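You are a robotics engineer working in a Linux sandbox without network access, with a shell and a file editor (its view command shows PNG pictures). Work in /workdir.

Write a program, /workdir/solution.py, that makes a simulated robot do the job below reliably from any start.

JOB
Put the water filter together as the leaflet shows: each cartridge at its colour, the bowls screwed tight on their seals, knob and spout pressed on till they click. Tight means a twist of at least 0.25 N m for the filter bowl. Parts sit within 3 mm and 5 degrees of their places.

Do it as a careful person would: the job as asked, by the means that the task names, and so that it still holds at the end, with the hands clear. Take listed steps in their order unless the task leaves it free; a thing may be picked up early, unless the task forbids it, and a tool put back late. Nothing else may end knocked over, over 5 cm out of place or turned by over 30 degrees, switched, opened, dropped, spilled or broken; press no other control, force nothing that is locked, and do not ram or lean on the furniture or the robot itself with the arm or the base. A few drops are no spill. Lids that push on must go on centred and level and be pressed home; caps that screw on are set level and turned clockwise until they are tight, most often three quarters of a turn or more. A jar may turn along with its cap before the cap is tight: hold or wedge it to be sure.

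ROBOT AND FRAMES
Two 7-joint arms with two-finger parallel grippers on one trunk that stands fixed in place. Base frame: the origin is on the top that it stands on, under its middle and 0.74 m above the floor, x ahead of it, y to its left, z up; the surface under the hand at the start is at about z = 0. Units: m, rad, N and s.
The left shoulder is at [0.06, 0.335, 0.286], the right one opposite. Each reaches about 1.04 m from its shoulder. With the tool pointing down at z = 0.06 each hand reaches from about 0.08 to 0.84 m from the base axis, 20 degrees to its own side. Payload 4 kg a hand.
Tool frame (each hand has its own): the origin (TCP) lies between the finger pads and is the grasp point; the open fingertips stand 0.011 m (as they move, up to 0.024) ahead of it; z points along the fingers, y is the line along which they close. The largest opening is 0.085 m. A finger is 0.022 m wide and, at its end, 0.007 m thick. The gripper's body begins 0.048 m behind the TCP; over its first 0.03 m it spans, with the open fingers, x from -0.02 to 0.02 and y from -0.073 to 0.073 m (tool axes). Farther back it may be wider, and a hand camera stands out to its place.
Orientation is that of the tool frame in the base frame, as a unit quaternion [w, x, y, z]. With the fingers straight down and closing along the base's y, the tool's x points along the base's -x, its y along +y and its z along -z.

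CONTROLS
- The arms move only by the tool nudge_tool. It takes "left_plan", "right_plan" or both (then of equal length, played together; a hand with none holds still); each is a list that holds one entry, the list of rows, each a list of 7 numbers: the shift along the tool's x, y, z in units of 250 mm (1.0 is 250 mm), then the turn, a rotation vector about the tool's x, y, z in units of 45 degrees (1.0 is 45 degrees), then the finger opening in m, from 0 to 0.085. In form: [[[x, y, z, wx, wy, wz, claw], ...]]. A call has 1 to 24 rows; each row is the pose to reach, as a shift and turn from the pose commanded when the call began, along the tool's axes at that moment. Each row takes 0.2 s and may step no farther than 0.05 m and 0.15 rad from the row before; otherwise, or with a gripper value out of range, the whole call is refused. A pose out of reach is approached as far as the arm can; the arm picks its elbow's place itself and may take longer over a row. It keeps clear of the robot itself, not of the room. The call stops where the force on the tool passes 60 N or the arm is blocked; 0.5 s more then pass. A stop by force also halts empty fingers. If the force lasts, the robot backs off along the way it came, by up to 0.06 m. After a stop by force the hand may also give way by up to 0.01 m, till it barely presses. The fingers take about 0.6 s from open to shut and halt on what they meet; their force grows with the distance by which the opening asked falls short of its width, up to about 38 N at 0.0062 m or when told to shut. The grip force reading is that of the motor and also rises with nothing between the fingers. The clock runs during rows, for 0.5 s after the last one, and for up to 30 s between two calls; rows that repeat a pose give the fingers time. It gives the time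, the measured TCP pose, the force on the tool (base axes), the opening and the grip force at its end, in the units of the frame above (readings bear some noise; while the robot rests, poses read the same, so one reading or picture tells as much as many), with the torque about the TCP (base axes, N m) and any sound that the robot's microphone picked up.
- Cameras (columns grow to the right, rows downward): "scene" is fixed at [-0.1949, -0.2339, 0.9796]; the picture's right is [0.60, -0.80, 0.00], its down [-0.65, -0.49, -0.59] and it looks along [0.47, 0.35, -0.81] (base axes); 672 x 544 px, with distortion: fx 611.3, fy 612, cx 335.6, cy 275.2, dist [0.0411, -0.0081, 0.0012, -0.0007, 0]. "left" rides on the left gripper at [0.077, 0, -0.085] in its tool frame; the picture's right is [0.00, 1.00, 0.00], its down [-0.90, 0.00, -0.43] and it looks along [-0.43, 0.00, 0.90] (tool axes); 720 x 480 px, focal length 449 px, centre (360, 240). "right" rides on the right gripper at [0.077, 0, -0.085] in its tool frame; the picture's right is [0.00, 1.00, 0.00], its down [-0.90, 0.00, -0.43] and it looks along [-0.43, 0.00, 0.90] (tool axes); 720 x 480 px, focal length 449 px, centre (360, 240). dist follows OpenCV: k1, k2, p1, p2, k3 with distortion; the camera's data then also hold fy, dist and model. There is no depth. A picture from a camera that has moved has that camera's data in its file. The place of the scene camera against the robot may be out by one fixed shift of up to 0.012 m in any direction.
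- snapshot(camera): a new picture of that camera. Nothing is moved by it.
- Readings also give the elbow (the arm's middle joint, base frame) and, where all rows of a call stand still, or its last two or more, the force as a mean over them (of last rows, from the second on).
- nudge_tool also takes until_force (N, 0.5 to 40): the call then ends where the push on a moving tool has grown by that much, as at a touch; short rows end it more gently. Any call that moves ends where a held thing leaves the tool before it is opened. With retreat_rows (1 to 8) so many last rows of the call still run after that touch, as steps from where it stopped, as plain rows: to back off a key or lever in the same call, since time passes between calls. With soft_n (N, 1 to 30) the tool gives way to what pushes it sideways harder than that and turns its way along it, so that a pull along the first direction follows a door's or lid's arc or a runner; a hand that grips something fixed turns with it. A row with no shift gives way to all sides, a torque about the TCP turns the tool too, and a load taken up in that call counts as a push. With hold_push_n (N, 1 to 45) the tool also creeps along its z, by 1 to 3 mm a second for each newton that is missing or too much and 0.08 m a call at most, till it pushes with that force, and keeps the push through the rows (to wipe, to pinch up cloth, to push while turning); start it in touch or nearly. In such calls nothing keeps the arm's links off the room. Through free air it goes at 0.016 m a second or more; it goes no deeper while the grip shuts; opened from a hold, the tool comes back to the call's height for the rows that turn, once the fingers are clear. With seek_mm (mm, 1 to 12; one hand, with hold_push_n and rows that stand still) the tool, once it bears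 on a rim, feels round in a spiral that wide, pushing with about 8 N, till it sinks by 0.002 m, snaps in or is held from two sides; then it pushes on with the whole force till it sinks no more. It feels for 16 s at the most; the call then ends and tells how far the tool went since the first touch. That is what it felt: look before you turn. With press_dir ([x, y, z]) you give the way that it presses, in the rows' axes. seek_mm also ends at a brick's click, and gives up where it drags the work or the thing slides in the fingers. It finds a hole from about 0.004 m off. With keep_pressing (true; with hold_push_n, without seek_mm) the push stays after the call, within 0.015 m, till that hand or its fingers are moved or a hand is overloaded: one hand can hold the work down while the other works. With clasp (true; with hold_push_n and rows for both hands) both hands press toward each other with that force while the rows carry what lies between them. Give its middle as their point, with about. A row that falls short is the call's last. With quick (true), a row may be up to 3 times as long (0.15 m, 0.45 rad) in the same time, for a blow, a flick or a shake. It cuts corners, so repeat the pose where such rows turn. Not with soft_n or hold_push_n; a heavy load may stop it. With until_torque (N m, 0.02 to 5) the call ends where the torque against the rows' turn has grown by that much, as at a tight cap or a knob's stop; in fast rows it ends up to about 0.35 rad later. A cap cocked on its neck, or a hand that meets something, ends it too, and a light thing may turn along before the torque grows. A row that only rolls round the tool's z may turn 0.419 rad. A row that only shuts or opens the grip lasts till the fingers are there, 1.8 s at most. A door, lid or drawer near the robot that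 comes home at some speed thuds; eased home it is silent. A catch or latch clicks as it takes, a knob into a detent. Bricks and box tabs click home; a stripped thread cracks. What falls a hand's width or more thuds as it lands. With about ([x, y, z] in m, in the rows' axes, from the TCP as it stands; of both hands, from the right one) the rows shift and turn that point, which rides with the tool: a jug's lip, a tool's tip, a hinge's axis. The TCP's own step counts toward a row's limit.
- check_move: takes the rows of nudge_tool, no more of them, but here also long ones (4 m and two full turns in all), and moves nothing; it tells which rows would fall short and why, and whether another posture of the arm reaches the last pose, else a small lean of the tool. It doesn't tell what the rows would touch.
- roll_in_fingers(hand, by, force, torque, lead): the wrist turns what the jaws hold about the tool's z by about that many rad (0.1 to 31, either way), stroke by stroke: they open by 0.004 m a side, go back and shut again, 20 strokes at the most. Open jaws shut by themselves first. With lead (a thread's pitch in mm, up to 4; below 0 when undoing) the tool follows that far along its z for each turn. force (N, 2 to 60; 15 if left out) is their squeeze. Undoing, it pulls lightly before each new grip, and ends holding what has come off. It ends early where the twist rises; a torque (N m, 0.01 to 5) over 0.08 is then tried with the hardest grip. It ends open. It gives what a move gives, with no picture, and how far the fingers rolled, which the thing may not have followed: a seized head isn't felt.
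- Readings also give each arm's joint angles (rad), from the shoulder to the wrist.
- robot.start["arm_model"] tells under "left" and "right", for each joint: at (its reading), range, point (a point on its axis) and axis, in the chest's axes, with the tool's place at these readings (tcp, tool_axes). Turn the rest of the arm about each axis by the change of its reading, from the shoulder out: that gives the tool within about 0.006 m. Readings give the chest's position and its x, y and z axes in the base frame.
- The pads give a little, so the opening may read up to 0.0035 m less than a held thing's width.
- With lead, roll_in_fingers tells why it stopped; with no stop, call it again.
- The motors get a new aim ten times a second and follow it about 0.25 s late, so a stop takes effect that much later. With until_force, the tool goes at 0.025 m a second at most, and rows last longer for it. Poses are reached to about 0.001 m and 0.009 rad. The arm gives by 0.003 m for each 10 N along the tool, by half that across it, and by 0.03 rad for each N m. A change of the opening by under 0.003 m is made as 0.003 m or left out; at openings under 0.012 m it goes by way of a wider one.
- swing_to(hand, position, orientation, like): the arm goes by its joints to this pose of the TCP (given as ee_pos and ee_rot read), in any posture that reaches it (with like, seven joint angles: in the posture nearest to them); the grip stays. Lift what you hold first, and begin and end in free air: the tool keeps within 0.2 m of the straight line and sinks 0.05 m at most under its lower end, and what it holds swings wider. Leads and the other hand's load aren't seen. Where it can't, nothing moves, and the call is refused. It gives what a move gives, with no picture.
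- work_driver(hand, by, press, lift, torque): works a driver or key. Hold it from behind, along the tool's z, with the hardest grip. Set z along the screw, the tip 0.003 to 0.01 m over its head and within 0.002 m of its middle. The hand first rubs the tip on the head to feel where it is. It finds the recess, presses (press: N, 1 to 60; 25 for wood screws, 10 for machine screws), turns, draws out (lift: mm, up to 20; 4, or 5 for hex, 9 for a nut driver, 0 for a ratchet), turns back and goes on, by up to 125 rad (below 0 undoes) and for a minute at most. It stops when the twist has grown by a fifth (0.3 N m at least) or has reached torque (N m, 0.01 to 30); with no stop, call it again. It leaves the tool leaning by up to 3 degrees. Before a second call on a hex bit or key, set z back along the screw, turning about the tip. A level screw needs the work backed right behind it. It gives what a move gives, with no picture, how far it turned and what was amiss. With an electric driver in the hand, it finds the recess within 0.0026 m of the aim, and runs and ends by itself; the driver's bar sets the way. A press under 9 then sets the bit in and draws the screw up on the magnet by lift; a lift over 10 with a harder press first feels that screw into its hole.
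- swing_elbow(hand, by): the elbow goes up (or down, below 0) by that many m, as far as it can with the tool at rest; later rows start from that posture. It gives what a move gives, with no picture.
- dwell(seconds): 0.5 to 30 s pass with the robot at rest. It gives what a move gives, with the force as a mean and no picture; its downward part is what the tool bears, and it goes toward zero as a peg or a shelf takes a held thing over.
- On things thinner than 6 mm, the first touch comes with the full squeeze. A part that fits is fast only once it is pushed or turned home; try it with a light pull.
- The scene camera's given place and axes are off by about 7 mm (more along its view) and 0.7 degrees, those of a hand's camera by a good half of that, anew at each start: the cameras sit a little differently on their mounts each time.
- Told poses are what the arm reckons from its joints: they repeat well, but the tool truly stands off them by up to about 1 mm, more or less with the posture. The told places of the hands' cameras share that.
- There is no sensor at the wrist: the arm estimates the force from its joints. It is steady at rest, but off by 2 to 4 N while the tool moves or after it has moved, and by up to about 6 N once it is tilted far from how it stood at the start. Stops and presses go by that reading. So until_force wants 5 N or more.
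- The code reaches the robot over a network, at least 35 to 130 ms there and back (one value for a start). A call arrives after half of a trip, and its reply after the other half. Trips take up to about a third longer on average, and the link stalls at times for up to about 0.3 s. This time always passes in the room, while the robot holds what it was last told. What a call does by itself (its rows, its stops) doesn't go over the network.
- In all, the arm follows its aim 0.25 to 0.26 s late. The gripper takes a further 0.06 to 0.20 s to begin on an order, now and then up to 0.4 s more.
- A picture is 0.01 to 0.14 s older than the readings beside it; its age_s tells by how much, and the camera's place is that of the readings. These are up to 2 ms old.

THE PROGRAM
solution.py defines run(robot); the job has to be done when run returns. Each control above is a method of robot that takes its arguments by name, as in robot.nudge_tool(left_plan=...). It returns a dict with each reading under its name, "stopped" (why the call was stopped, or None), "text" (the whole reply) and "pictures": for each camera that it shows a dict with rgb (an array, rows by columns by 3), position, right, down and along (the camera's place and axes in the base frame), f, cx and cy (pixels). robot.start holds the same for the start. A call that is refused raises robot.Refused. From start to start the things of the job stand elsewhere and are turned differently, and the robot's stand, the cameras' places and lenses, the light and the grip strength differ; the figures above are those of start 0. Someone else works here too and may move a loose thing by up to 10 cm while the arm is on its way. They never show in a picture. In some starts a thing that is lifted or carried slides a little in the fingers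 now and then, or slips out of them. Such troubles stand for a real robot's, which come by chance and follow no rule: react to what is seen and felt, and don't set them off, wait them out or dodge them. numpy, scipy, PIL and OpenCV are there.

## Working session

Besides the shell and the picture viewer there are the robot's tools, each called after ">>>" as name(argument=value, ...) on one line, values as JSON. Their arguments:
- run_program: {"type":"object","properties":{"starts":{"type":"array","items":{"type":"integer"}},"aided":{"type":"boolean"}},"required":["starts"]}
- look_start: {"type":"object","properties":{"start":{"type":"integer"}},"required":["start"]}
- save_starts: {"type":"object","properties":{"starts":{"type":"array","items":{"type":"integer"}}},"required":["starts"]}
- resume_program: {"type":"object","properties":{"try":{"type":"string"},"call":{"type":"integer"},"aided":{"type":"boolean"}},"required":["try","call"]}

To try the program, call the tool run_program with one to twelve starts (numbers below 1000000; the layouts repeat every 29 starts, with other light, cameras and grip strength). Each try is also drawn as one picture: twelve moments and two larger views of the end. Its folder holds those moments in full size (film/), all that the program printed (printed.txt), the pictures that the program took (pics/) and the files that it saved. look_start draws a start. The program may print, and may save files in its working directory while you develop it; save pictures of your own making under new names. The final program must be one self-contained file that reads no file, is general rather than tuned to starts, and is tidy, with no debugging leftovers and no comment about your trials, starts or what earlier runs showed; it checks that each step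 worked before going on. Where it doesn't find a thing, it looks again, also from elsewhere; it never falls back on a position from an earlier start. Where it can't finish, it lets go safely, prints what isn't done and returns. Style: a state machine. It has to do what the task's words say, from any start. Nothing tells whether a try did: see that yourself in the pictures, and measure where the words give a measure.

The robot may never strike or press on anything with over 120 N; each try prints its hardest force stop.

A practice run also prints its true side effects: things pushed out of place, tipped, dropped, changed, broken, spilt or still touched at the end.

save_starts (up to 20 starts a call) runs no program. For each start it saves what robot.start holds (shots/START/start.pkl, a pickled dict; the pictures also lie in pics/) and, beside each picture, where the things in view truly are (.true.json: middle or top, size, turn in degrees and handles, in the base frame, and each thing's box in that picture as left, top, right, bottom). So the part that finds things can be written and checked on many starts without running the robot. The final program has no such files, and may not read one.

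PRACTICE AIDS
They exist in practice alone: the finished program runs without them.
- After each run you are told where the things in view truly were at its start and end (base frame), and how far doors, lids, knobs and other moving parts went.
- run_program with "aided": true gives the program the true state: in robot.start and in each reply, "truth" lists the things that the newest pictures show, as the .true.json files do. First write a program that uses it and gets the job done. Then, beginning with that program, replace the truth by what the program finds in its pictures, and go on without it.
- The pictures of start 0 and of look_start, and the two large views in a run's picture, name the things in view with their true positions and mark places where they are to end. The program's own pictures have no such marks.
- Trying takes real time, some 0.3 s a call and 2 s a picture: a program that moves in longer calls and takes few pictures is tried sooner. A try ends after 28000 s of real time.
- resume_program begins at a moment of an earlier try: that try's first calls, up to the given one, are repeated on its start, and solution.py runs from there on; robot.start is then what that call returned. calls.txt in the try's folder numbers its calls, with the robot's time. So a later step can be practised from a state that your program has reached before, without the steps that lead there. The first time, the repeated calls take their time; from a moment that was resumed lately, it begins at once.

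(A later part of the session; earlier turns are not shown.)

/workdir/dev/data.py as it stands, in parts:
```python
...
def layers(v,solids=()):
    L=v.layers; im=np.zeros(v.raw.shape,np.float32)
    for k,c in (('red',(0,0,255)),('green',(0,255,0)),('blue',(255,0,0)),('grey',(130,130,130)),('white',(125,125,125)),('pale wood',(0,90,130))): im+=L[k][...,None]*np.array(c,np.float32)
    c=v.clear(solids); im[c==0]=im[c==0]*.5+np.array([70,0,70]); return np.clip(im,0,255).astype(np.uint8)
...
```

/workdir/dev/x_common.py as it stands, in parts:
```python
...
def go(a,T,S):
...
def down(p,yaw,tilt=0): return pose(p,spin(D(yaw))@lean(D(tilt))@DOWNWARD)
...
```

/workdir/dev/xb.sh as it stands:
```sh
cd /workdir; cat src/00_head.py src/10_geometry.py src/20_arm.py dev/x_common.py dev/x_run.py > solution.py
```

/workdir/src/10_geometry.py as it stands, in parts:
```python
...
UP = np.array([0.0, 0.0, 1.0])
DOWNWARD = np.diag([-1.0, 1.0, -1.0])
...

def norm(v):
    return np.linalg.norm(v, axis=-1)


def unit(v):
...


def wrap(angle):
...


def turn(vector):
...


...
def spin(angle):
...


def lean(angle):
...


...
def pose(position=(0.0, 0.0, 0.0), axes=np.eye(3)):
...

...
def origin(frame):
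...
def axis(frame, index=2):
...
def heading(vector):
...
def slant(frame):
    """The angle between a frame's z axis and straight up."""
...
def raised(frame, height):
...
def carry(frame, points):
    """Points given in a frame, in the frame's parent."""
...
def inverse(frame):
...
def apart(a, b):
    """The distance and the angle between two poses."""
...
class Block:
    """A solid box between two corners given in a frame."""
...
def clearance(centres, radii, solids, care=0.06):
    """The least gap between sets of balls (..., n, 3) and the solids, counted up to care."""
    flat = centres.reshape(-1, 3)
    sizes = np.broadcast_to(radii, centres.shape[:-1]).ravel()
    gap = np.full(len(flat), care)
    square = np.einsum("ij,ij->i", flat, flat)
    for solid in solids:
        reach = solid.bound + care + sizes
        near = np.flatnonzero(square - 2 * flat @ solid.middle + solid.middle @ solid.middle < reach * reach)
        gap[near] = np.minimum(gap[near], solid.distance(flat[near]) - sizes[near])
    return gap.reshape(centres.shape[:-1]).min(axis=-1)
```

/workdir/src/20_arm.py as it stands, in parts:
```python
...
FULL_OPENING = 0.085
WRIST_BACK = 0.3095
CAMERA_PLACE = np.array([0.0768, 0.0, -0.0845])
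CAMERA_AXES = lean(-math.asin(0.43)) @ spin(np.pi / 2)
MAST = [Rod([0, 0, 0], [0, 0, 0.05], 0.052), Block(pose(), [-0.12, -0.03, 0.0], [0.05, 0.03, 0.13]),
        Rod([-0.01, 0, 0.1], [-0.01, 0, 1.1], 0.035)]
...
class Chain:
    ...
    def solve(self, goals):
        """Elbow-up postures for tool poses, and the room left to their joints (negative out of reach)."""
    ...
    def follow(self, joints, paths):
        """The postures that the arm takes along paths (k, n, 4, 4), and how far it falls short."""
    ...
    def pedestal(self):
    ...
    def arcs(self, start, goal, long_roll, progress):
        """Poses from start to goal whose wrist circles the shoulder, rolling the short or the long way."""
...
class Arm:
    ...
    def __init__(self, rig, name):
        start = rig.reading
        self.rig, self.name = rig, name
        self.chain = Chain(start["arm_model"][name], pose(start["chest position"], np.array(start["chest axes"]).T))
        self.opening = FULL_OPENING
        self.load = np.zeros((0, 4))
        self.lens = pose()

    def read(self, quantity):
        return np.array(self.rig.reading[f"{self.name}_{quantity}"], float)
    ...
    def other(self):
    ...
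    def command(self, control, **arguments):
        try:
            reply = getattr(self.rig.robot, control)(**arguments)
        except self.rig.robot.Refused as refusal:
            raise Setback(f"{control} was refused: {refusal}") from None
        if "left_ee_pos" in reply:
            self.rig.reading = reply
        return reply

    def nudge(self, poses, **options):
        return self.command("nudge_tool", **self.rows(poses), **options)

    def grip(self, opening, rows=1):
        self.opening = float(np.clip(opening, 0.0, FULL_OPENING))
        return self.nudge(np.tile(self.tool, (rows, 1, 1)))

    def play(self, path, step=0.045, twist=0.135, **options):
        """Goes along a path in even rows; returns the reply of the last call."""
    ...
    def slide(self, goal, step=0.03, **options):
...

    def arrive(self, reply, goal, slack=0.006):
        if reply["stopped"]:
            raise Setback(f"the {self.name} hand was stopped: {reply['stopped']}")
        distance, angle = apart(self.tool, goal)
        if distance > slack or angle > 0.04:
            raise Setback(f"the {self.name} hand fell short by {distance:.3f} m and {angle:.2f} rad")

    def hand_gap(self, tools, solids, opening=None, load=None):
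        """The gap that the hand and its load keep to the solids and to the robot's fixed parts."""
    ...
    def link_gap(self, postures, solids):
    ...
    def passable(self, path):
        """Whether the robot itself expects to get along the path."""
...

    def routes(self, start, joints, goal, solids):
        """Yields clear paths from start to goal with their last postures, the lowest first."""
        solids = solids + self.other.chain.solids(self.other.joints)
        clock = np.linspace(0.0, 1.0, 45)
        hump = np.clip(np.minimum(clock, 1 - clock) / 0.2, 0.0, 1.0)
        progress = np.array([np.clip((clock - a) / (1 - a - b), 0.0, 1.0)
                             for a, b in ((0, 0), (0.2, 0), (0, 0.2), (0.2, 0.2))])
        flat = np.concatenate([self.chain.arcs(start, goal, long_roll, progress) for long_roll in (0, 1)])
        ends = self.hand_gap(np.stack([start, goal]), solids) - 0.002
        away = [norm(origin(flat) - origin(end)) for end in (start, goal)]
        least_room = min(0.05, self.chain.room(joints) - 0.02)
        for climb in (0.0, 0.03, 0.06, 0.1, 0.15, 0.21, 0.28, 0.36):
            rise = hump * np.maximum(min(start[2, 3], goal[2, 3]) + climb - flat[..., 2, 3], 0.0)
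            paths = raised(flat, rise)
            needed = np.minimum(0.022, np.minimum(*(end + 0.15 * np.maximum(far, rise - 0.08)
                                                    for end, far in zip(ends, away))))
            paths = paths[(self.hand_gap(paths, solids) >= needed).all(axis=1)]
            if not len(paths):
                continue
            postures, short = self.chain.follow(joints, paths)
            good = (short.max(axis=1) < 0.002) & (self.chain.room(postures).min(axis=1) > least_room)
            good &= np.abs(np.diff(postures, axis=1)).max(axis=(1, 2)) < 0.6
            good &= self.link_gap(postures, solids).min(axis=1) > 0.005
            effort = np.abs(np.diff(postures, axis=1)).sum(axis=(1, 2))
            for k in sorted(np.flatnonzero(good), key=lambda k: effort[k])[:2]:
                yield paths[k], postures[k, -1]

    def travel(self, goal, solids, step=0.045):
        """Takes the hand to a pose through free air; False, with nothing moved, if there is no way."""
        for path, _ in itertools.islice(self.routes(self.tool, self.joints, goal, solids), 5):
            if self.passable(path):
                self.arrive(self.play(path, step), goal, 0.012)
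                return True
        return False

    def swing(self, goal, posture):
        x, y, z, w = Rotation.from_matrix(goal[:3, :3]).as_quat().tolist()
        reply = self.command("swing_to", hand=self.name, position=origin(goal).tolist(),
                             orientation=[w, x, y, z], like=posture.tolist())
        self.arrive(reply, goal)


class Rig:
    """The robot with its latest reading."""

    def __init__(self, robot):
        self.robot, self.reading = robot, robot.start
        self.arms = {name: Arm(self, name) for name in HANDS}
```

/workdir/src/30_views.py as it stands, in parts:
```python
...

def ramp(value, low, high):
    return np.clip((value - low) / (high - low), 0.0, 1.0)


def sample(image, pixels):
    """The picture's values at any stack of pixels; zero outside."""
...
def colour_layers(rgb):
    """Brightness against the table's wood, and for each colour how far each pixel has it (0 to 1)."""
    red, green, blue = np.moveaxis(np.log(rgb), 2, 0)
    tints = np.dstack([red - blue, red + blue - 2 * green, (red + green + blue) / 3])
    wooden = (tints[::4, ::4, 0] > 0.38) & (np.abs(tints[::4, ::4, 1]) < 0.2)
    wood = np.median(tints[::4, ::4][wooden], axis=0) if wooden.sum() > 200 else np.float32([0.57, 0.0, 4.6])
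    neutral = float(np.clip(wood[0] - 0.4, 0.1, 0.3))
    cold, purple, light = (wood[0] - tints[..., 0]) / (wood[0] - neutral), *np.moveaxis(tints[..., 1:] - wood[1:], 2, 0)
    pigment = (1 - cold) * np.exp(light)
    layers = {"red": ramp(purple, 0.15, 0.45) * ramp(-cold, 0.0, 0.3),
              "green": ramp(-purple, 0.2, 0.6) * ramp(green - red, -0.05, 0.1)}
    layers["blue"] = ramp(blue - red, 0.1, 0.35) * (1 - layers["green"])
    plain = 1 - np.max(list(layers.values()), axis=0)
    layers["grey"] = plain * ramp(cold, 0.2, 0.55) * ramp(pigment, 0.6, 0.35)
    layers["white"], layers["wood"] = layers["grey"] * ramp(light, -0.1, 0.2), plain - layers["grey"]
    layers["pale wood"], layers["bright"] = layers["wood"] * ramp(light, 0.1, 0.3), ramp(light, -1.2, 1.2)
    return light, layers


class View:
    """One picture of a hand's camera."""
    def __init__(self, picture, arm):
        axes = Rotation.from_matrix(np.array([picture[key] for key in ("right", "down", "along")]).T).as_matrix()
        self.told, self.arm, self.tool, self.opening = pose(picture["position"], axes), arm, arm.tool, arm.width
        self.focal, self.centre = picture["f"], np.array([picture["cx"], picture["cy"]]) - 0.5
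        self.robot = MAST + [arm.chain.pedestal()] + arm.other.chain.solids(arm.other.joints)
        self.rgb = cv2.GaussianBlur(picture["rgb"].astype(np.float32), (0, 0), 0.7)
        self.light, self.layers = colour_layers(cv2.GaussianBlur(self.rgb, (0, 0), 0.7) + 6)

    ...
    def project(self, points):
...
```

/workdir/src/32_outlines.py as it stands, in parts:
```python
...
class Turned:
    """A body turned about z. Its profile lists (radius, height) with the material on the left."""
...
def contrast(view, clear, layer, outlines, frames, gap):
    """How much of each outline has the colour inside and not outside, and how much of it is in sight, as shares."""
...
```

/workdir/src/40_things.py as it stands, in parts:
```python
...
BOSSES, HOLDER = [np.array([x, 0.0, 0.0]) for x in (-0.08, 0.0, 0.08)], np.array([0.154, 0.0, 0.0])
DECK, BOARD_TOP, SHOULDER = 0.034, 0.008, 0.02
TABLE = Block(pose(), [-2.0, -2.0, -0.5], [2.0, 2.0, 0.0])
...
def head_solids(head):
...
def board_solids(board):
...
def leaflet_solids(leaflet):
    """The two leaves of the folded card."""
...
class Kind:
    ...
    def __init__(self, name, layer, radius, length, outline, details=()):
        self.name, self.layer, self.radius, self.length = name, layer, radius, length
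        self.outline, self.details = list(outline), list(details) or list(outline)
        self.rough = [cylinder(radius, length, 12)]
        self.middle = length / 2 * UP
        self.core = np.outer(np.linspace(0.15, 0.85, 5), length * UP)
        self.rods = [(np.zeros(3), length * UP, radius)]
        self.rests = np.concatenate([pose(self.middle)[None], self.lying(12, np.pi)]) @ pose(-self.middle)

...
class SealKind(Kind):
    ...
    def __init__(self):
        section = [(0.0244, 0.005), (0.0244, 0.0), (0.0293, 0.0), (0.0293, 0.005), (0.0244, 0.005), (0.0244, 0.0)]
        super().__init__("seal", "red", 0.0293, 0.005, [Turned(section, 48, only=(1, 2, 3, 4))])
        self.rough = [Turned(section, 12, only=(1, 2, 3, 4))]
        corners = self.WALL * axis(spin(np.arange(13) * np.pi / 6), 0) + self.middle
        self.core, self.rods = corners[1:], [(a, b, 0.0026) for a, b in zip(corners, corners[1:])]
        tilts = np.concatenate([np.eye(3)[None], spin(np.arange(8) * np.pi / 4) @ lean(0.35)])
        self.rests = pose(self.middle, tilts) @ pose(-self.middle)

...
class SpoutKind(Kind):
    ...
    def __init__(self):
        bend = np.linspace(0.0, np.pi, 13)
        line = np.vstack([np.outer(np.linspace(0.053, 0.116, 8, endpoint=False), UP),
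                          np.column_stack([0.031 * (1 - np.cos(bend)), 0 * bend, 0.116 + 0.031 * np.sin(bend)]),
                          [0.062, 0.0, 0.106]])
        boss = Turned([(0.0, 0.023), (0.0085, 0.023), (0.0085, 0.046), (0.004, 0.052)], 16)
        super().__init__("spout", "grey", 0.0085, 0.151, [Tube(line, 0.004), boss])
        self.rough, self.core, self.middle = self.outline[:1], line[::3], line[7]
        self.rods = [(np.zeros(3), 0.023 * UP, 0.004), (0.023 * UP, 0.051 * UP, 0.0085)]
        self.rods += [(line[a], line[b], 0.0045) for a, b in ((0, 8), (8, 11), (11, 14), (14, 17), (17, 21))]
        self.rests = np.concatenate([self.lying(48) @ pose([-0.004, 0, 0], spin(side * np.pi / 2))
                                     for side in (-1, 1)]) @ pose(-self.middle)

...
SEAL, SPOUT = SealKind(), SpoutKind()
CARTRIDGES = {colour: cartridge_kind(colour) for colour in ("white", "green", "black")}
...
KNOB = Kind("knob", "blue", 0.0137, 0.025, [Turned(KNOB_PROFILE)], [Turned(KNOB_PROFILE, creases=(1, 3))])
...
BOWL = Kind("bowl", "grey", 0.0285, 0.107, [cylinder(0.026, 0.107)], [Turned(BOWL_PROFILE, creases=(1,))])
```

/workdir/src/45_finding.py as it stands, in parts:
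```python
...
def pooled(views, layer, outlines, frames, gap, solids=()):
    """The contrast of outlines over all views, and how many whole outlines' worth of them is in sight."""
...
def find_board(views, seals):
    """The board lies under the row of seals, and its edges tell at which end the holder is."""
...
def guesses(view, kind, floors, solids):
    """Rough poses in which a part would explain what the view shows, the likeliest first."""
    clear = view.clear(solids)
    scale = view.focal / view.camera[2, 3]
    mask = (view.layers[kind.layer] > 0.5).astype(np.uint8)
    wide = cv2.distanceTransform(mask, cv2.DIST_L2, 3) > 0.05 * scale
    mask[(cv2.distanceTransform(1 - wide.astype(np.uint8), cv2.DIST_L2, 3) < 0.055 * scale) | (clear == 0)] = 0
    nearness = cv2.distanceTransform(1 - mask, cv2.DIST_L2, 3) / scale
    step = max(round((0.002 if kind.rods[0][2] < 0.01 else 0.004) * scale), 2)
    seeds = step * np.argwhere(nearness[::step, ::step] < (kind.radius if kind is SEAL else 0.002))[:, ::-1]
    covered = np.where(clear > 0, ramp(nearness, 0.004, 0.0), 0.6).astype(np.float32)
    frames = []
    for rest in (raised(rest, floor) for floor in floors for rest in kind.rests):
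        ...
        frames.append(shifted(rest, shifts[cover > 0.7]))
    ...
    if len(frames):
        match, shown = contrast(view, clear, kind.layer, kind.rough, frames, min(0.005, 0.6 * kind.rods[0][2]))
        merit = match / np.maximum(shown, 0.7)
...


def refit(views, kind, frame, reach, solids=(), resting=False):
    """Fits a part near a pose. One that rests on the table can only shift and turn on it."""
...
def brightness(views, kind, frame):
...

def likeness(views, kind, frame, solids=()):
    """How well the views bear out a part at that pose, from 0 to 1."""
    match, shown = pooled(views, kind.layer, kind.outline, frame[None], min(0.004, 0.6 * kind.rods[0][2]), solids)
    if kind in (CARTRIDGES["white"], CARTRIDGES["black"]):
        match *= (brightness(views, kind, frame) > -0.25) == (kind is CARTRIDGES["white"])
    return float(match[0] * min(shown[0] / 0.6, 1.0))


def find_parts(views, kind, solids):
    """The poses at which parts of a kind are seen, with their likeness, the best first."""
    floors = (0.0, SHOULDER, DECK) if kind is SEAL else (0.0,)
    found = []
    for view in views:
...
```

```bash
cd /workdir; python - <<'E'
s=open('src/20_arm.py').read()
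s=s.replace('''        self.lens = pose()
''','''        self.lens = pose()
        self.parked = False
''')
s=s.replace('''        if "left_ee_pos" in reply:
            self.rig.reading = reply
        return reply
''','''        if "left_ee_pos" in reply:
            self.rig.reading = reply
        self.rig.clicks += any(sound in str(reply.get("heard")) for sound in ("snap", "click"))
        if len(self.load) and "left the tool" in str(reply.get("stopped")):
            self.load = NO_LOAD
            raise Slip(f"the part slipped out of the {self.name} hand")
        return reply

    def snapshot(self):
        return View(self.command("snapshot", camera=self.name)["pictures"][self.name], self)
''')
s=s.replace("self.load = np.zeros((0, 4))","self.load = NO_LOAD")
s=s.replace("WRIST_BACK = 0.3095\n","NO_LOAD = np.zeros((0, 4))\nWRIST_BACK = 0.3095\n")
s=s.replace('''CAMERA_PLACE = np.array([0.0768, 0.0, -0.0845])
CAMERA_AXES = lean(-math.asin(0.43)) @ spin(np.pi / 2)
''','''CAMERA_MOUNT = pose([0.0768, 0.0, -0.0845], lean(-math.asin(0.43)) @ spin(np.pi / 2))
''')
s=s.replace('''    def arrive(self, reply, goal, slack=0.006):''','''    def settle(self, goal):
        """Goes straight to a pose and takes up what is left over."""
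        for _ in range(3):
            self.arrive(self.slide(goal), goal, 0.012)
            distance, angle = apart(self.tool, goal)
            if distance < 0.0006 and angle < 0.006:
                break

    def feel(self, goal, force=6):
        """Goes slowly toward a pose until it touches something; returns how far short of the pose it ends."""
        reply = self.slide(goal, 0.004, until_force=force)
        if not reply["stopped"]:
            self.arrive(reply, goal)
        return float(apart(self.tool, goal)[0])

    def arrive(self, reply, goal, slack=0.006):''')
a=s.index("    def routes(self"); b=s.index("class Rig:")
s=s[:a]+'''    def routes(self, start, joints, goal, solids):
        """Yields clear paths from start to goal with their last postures, the lowest first."""
        clock = np.linspace(0.0, 1.0, 45)
        hump = np.clip(np.minimum(clock, 1 - clock) / 0.2, 0.0, 1.0)
        progress = np.array([np.clip((clock - a) / (1 - a - b), 0.0, 1.0)
                             for a, b in ((0, 0), (0.2, 0), (0, 0.2), (0.2, 0.2))])
        flat = np.concatenate([self.chain.arcs(start, goal, long_roll, progress) for long_roll in (0, 1)])
        ends = self.hand_gap(np.stack([start, goal]), solids) - 0.002
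        away = [norm(origin(flat) - origin(end)) for end in (start, goal)]
        least_room = min(0.04, self.chain.room(joints) - 0.02)
        least_link_gap = min(0.005, self.link_gap(joints, solids) - 0.002)
        for climb in (0.0, 0.03, 0.06, 0.1, 0.15, 0.21, 0.28, 0.36):
            rise = hump * np.maximum(min(start[2, 3], goal[2, 3]) + climb - flat[..., 2, 3], 0.0)
            if climb and not rise.any():
                continue
            paths = raised(flat, rise)
            needed = np.minimum(0.022, np.minimum(*(end + 0.15 * np.maximum(far, rise - 0.08)
                                                    for end, far in zip(ends, away))))
            paths = paths[(self.hand_gap(paths, solids) >= needed).all(axis=1)]
            if not len(paths):
                continue
            postures, short = self.chain.follow(joints, paths)
            good = (short.max(axis=1) < 0.002) & (self.chain.room(postures).min(axis=1) > least_room)
            good &= np.abs(np.diff(postures, axis=1)).max(axis=(1, 2)) < 0.6
            good &= self.link_gap(postures, solids).min(axis=1) > least_link_gap
            effort = np.abs(np.diff(postures, axis=1)).sum(axis=(1, 2))
            for k in sorted(np.flatnonzero(good), key=lambda k: effort[k])[:2]:
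                yield paths[k], postures[k, -1]

    def detours(self, start, joints, goal, solids):
        """Yields paths to poses from which there is a route to the goal."""
        bearings = np.array([heading(origin(end) - self.chain.shoulder) for end in (start, goal)])
        bearings = np.append(bearings[0] + wrap(bearings[1] - bearings[0]) / 2, bearings)
        halts = [raised(start, 0.12), raised(goal, 0.12)]
        halts += [pose(self.chain.shoulder * [1, 1, 0], spin(bearing)) @ pose([0.42, 0.0, 0.34], spin(yaw) @ DOWNWARD)
                  for bearing in bearings for yaw in (np.pi, 1.2, -1.2)]
        for halt in halts:
            if self.hand_gap(halt, solids) > 0.02:
                for path, posture in itertools.islice(self.routes(start, joints, halt, solids), 1):
                    if next(self.routes(halt, posture, goal, solids), None):
                        yield path, posture

    def travel(self, goal, solids, detour=True):
        """Takes the hand to a pose through free air; False if there is no way."""
        around = solids + self.other.chain.solids(self.other.joints)
        for planner in (self.routes, self.detours)[:1 + detour]:
            for path, _ in itertools.islice(planner(self.tool, self.joints, goal, around), 4):
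                if self.passable(path):
                    self.parked = False
                    self.arrive(self.play(path), path[-1], 0.012)
                    return planner == self.routes or self.travel(goal, solids, detour=False)
        return False

    def strain(self, tools, solids, opening, load=NO_LOAD, margin=0.002):
        """The cost of holding each row of poses (k, n, 4, 4), endless where it can't be done, and the first postures."""
        cost, postures = np.full(len(tools), np.inf), np.zeros((len(tools), 7))
        wrists = norm(origin(tools) - WRIST_BACK * axis(tools) - self.chain.shoulder)
        able = np.flatnonzero(((wrists > 0.24) & (wrists < 0.74)).all(axis=1))
        gap = self.hand_gap(tools[able], solids, opening, load).min(axis=1)
        able, gap = able[gap > margin], gap[gap > margin]
        if len(able):
            joints, room = self.chain.solve(tools[able, 0])
            rest, short = self.chain.follow(joints, tools[able])
            room = np.minimum(room, np.where(short.max(axis=1) < 0.002, self.chain.room(rest).min(axis=1), -1.0))
            links = self.link_gap(rest, solids).min(axis=1)
            price = 3 * ramp(gap, 0.016, 0.0) + 2 * ramp(room, 0.35, 0.0) + ramp(links, 0.04, 0.0)
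            cost[able], postures[able] = np.where((room > 0.045) & (links > 0.008), price, np.inf), joints
        return cost, postures


'''+s[b:]
s=s.replace('''        self.robot, self.reading = robot, robot.start
''','''        self.robot, self.reading, self.clicks = robot, robot.start, 0
''')
s=s.replace('''        return gap.reshape(centres''','''        return gap.reshape(centres''')
open('src/20_arm.py','w').write(s)
s=open('src/10_geometry.py').read()
s=s.replace('''def norm(v):''','''class Slip(Setback):
    """The held part has left the hand."""


def ramp(value, low, high):
    return np.clip((value - low) / (high - low), 0.0, 1.0)


def norm(v):''',1)
s=s.replace("    return gap.reshape(centres.shape[:-1]).min(axis=-1)","    return gap.reshape(centres.shape[:-1]).min(axis=-1, initial=care)")
open('src/10_geometry.py','w').write(s)
s=open('src/30_views.py').read()
s=s.replace('''def ramp(value, low, high):
    return np.clip((value - low) / (high - low), 0.0, 1.0)


''','')
open('src/30_views.py','w').write(s)
s=open('src/45_finding.py').read()
s=s.replace('''    match, shown = pooled(views, kind.layer, kind.outline, frame[None], min(0.004, 0.6 * kind.rods[0][2]), solids)
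    if kind in (CARTRIDGES["white"], CARTRIDGES["black"]):
        match *= (brightness(views, kind, frame) > -0.25) == (kind is CARTRIDGES["white"])
    return float(match[0] * min(shown[0] / 0.6, 1.0))
''','''    match, shown = np.hstack([contrast(view, view.clear(solids), kind.layer, kind.outline, frame[None], kind.gap)
                              for view in views])
    if kind in (CARTRIDGES["white"], CARTRIDGES["black"]):
        match *= (brightness(views, kind, frame) > -0.25) == (kind is CARTRIDGES["white"])
    return float(match.sum() / max(shown.sum(), 1e-6) * min(shown.max() / 0.75, 1.0))


def turned_over(kind, frame):
    return frame @ pose(kind.length * UP, np.diag([1.0, -1.0, -1.0]))


def right_way_up(views, kind, frame):
    """Tells a part's ends apart: a bowl's mouth tints the table less than its bottom, a knob's hole is dark."""
    if kind not in (BOWL, KNOB):
        return frame
    around = axis(spin(np.arange(16) * np.pi / 8), 0)
    votes = np.zeros(2)
    for view in views:
        clear = view.clear()
        for i, end in enumerate((frame, turned_over(kind, frame))):
            inner, outer = (view.project(carry(end, np.vstack([share * around, share * around / 2]) * kind.radius))
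                            for share in ((0.6, 0.6) if kind is BOWL else (0.15, 0.75)))
            if kind is BOWL:
                votes[i] -= np.median(sample(view.cold, inner))
            elif sample(clear, outer).min() > 0.99 and axis(end) @ unit(origin(end) - origin(view.camera)) > 0.25:
                votes[i] += np.median(sample(view.light, outer[:16])) - np.median(sample(view.light, inner)) - 0.2
    return frame if votes[0] >= votes[1] else turned_over(kind, frame)
''')
s=s.replace("kind.rough, frames, min(0.005, 0.6 * kind.rods[0][2]))","kind.rough, frames, 1.25 * kind.gap)")
s=s.replace("(0.002 if kind.rods[0][2] < 0.01 else 0.004) * scale","kind.gap * scale")
s=s.replace('''def find_parts(views, kind, solids):
    """The poses at which parts of a kind are seen, with their likeness, the best first."""
    floors = (0.0, SHOULDER, DECK) if kind is SEAL else (0.0,)
    found = []''','''def find_parts(views, kind, solids):
    """The poses at which parts of a kind are seen, with their likeness, the best first."""
    floors = (0.0, SHOULDER, DECK) if kind is SEAL else (0.0,)
    found = []''')
open('src/45_finding.py','w').write(s)
s=open('src/30_views.py').read()
s=s.replace('"""Brightness against the table\'s wood, and for each colour how far each pixel has it (0 to 1)."""','"""Brightness and greyness against the table\'s wood, and for each colour how far each pixel has it (0 to 1)."""')
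s=s.replace("    return light, layers","    return light, cold, layers").replace("self.light, self.layers = colour_layers","self.light, self.cold, self.layers = colour_layers")
s=s.replace('''    layers["white"], layers["wood"] = layers["grey"] * ramp(light, -0.1, 0.2), plain - layers["grey"]
    layers["pale wood"], layers["bright"] = layers["wood"] * ramp(light, 0.1, 0.3), ramp(light, -1.2, 1.2)
''','''    layers["bright"] = ramp(light, -1.2, 1.2)
''')
open('src/30_views.py','w').write(s)
s=open('src/40_things.py').read()
s=s.replace('''        self.middle = length / 2 * UP
''','''        self.middle, self.gap = length / 2 * UP, 0.004
''')
s=s.replace('''        self.rough = [Turned(section, 12, only=(1, 2, 3, 4))]
''','''        self.rough, self.gap = [Turned(section, 12, only=(1, 2, 3, 4))], 0.002
''')
s=s.replace("self.rough, self.core, self.middle = self.outline[:1], line[::3], line[7]","self.rough, self.core, self.middle, self.gap = self.outline[:1], line[::3], line[7], 0.0025")
open('src/40_things.py','w').write(s)
s=open('dev/data.py').read()
s=s.replace(",('white',(125,125,125)),('pale wood',(0,90,130))","")
open('dev/data.py','w').write(s)
E
cat > src/50_scene.py <<'E'
# ---------------------------------------------------------------- what is known of the table

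class Part:
    """One part: where it is (None while it is lost), where it was last, and whether it sits on the head."""

    def __init__(self, kind):
        self.kind, self.frame, self.last_place, self.seated = kind, None, None, False

    @property
    def middle(self):
        return carry(self.frame, self.kind.middle)

    def lose(self, place=None):
        self.last_place = self.middle if place is None else place
        self.frame, self.seated = None, False


class Scene:
    def __init__(self, rig):
        self.rig = rig
        self.head = self.leaflet = self.board = None
        self.parts = [Part(kind) for kind in [SEAL] * 3 + list(CARTRIDGES.values()) + [BOWL] * 3 + [KNOB, SPOUT]]

    def lost(self):
        return [part for part in self.parts if part.frame is None]

    def wall(self):
        """Whatever may stand behind the leaflet."""
        shoulders = carry(inverse(self.head), [arm.chain.shoulder for arm in self.rig.arms.values()])
        back = max(carry(inverse(self.head), origin(self.leaflet))[1] + 0.12, shoulders[:, 1].max() + 0.1)
        return Block(self.head, [-1.0, back, 0.0], [1.0, back + 0.5, 1.2])

    def solids(self, without=None):
        """All that the arms have to keep clear of."""
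        if self.leaflet is None:
            return [Block(pose(), [0.1, -1.0, 0.0], [1.2, 1.0, 0.28])]
        solids = [TABLE, self.wall()] + head_solids(self.head) + leaflet_solids(self.leaflet)
        solids += [] if self.board is None else board_solids(self.board)
        for part in self.parts:
            if part is not without and part.frame is not None:
                solids += part.kind.solids(part.frame)
            elif part is not without:
                solids.append(Block(pose(), [-0.1, -1.0, 0.0], [1.2, 1.0, 0.06 + part.kind.length]))
        return solids

    def clutter(self, kind):
        """What would pass for a part of this kind in a picture, or hide one."""
        solids = leaflet_solids(self.leaflet) + ([] if kind is SEAL else head_solids(self.head))
        return solids + [solid for part in self.parts if part.seated and part.kind is not SEAL
                         for solid in part.kind.solids(part.frame)]

    def on_boss(self, seal):
        """Whether a seal lies flat round one of the board's bosses."""
        return slant(seal) < 0.14 and min(norm(carry(inverse(self.board), origin(seal)) - boss - SHOULDER * UP)
                                          for boss in BOSSES) < 0.005

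    def update(self, views):
        """Forgets the loose parts that are gone from their places in the views, and takes in those that show."""
        for part in self.parts:
            if part.frame is not None and not part.seated and part.kind is not SPOUT:
                clutter = self.clutter(part.kind)
                seeing = [view for view in views if in_sight(view, part.kind, part.frame, clutter) > 0.8]
                if seeing:
                    frame, _ = refit(seeing, part.kind, part.frame, 0.007, clutter, part.kind is not SEAL)
                    if likeness(seeing, part.kind, frame, clutter) < 0.4:
                        part.lose()
        for kind in dict.fromkeys(part.kind for part in self.lost()):
            if kind is SPOUT and self.parts[-1].last_place is None:
                self.take_in_board(views)
                continue
            for _, frame in find_parts(views, kind, self.clutter(kind)):
                middle = carry(frame, kind.middle)
                waiting = [part for part in self.lost() if part.kind is kind]
                taken = [part for part in self.parts if part.frame is not None and part.kind.layer == kind.layer
                         and norm(part.middle - middle) < max(kind.radius, part.kind.radius) + 0.008]
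                if waiting and not taken:
                    waiting[0].frame = frame

    def take_in_board(self, views):
        """The spout first stands in its holder on the board, under the seals."""
        self.board = find_board(views, [part.frame for part in self.parts if part.kind is SEAL and part.frame is not None])
        if self.board is not None:
            self.parts[-1].frame = self.board @ pose(HOLDER + 0.009 * UP, lean(0.03))

    def free_spots(self, part, count):
        """Bare places on the table, round the head, where a part can be put down."""
        x, y = np.meshgrid(np.arange(-0.3, 0.46, 0.04), np.arange(-0.24, 0.13, 0.04))
        spots = carry(self.head, np.column_stack([x.ravel(), y.ravel(), 0 * x.ravel()]))
        solids = self.solids(part)[1:] + MAST + [arm.chain.pedestal() for arm in self.rig.arms.values()]
        gap = clearance(spots[:, None] + 0.02 * UP, 0.0, solids, care=0.11)
        chosen = []
        for i in np.argsort(0.1 * norm(spots - origin(self.head)) - gap):
            if gap[i] > 0.03 + part.kind.length / 2 and spots[i, 0] > 0.15 and all(norm(spots[i] - spot) > 0.1 for spot in chosen):
                chosen.append(spots[i])
        return chosen[:count]

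E
python - <<'E'
s=open('/workdir/src/45_finding.py').read()
s=s.replace('''def likeness(views''','''def in_sight(view, kind, frame, solids):
    return contrast(view, view.clear(solids), kind.layer, kind.outline, frame[None], kind.gap)[1][0]


def likeness(views''',1)
open('/workdir/src/45_finding.py','w').write(s)
E
cat > src/55_plans.py <<'E'
# ---------------------------------------------------------------- how the parts are handled

def hold(point, tilt, back=0.0, yaw=0.0, cant=0.0):
    """A tool pose in a part's frame: it points at a point, tilted (degrees) about the line along which it closes."""
    axes = lean(math.radians(cant)) @ spin(math.radians(yaw)) @ lean(math.radians(tilt)) @ DOWNWARD
    return pose(point, axes) @ pose([0.0, 0.0, -back])


def axial_holds(*rows):
    """Holds on a part's axis, from rows of height, tilt, setback and cost; the camera goes to either side."""
    return [(hold(height * UP, sign * tilt, back), cost + 0.2 * (sign > 0 and tilt > 20))
            for height, tilt, back, cost in rows for sign in ((1, -1) if tilt % 180 else (1,))]


class Handling:
    """How a kind of part is held and set onto the head.

    The fingers come in at opening and read width on the part. The part's end first meets the head at height entry
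    and comes to rest in the pose seat; once it is fast, it stands at height home.
    """

    def __init__(self, holds, opening, width, entry, seat, home, margin=0.002):
        self.holds, self.costs = np.array([item[0] for item in holds]), np.array([item[1] for item in holds])
        self.opening, self.width, self.entry, self.seat, self.home, self.margin = opening, width, entry, seat, home, margin


CARTRIDGE_HANDLING = Handling(
    axial_holds((0.09, 0, 0, 0), (0.088, 15, 0, 0.2), (0.085, 30, 0, 0.5), (0.082, 45, 0, 0.9), (0.074, 40, 0.009, 1.3),
                (0.074, 50, 0.009, 1.2), (0.086, 50, 0.009, 1.4), (0.08, 62, 0.009, 1.6), (0.07, 90, 0.008, 2.0)),
    0.05, 0.033, 0.06, pose(DECK * UP), DECK)
HANDLING = {
    SEAL: Handling(
        [(hold([SEAL.WALL, 0.0, 0.0025], tilt, 0.022 + 0.0002 * abs(tilt), yaw, cant), abs(tilt) / 8 + abs(cant) / 30)
         for tilt in (0, -12, 12) for yaw in (-90, 90) for cant in (0, -7, 7)],
        0.017, 0.006, 0.06, pose(0.0477 * UP, lean(-0.1)), DECK + 0.0005, margin=-0.0005),
    **{kind: CARTRIDGE_HANDLING for kind in CARTRIDGES.values()},
    BOWL: Handling(
        axial_holds((0.089, 0, 0, 0), (0.089, 15, 0, 0.2), (0.087, 30, 0, 0.4), (0.083, 40, 0, 0.7), (0.072, 50, 0, 0.6),
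                    (0.085, 50, 0, 0.7), (0.085, 62, 0, 1.1), (0.085, 75, 0, 1.6), (0.06, 90, 0, 2.0),
                    (0.03, 130, 0, 2.0), (0.018, 180, 0, 2.0)),
        0.072, 0.055, DECK + 0.104, pose(0.0485 * UP), 0.0395),
    KNOB: Handling(
        axial_holds((0.0125, 0, 0.0145, 0), (0.0145, 15, 0.0145, 0.4), (0.016, 30, 0.016, 0.8), (0.014, 50, 0.018, 1.5),
                    (0.0125, 90, 0.014, 2.0), (0.011, 130, 0.018, 2.0), (0.0125, 180, 0.0145, 2.0)),
        0.042, 0.027, 0.053, pose(0.043 * UP), 0.042, margin=0.0015),
    SPOUT: Handling(
        [(hold([0.008, 0.0, 0.128], tilt, 0.0, yaw), abs(tilt) / 25 + yaw / 120) for tilt in (0, -15, 15, -30, 30)
         for yaw in (0, 180)]
        + [(hold(height * UP, sign * tilt, back, yaw), cost) for sign in (-1, 1) for yaw in (-90, 90)
           for height, tilt, back, cost in ((0.036, 50, 0.0235, 3.0), (0.036, 65, 0.021, 3.3), (0.085, 90, 0.02, 3.5))],
        0.028, 0.008, 0.056, pose(0.0346 * UP), 0.034, margin=0.0005),
}
SPINS = pose(axes=spin(np.arange(24) * np.pi / 12))
APPROACH = np.array([0.0, 0.02, 0.04, 0.06])
GOOSENECK = pose(axes=spin(-np.pi / 2))


def alike(kind, frame):
    """All the frames that describe a part at this pose equally well."""
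    if kind is SPOUT:
        return frame[None]
    frames = [frame, turned_over(kind, frame)] if kind in CARTRIDGES.values() else [frame]
    return np.concatenate([item @ pose(axes=spin(heading(item[2, :2]))) @ SPINS for item in frames])


def backed(tools, distances):
    """Tool poses drawn back along their own z, one more axis for the distances."""
    return tools[..., None, :, :] @ pose(np.multiply.outer(-np.asarray(distances), UP))


class Move:
    """A way to bring a part from one frame to another: the arm, its hold, and how high the part goes over each."""

    def __init__(self, arm, grasp, source, lift, target, drop):
        self.arm, self.grasp, self.source, self.lift, self.target, self.drop = arm, grasp, source, lift, target, drop


def held_balls(kind, grasp):
    balls = kind.balls()
    return np.column_stack([carry(inverse(grasp), balls[:, :3]), balls[:, 3]])


def stations(arm, kind, frames, height, solids, holds=None):
    """The cost and the posture of each hold (rows) on a part at each frame (columns), with room to come and go."""
    handling = HANDLING[kind]
    tools = frames @ (handling.holds if holds is None else holds)[:, None]
    poses = np.concatenate([backed(tools, APPROACH), raised(tools[:, :, None], np.array([0.5, 1.0]) * height)], axis=2)
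    shut = arm.hand_gap(tools, [TABLE], handling.width, NO_LOAD) > handling.margin
    cost, postures = np.full(shut.shape, np.inf), np.zeros(shut.shape + (7,))
    cost[shut], postures[shut] = arm.strain(poses[shut], solids, handling.opening, margin=handling.margin)
    return cost, postures


def moves(arms, kind, frame, targets, drop, solids):
    """Yields the moves that bring a part from its frame to one of the targets, the easiest first."""
    handling, sources, lift, options = HANDLING[kind], alike(kind, frame), 0.05, []
    for arm in arms:
        picks, pick_postures = stations(arm, kind, sources, lift, solids)
        usable = np.flatnonzero(np.isfinite(picks).any(axis=1))
        if not len(usable):
            continue
        sets, set_postures = stations(arm, kind, targets, drop, solids, handling.holds[usable])
        for row, h in enumerate(usable):
            way = np.abs(pick_postures[h][:, None] - set_postures[row]) @ [2, 1, 1, 1, 1, 1, 0.7]
            cost = handling.costs[h] + picks[h][:, None] + sets[row] + 0.12 * way + 0.4 * arm.parked
            for i, j in zip(*np.unravel_index(np.argsort(cost, axis=None)[:2], cost.shape)):
                if np.isfinite(cost[i, j]):
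                    options.append((cost[i, j], Move(arm, handling.holds[h], sources[i], lift, targets[j], drop)))
    for _, move in sorted(options, key=lambda option: option[0]):
        yield move


def viewpoints(target, distance):
    """Camera poses that show a point a little above the picture's middle, with their slants and distances."""
    slants, bearings, rolls, spans = (grid.ravel() for grid in np.meshgrid(
        [0.1, 0.35, 0.6, 0.85], np.arange(10) * np.pi / 5, np.arange(8) * np.pi / 4, [distance, 1.35 * distance]))
    sights = spin(bearings) @ lean(slants) @ DOWNWARD @ spin(rolls)
    return pose(target - spans[:, None] * sights[..., 2], sights @ turn([-0.15, 0.0, 0.0])), slants, spans

E
```

```text
(no output)
```

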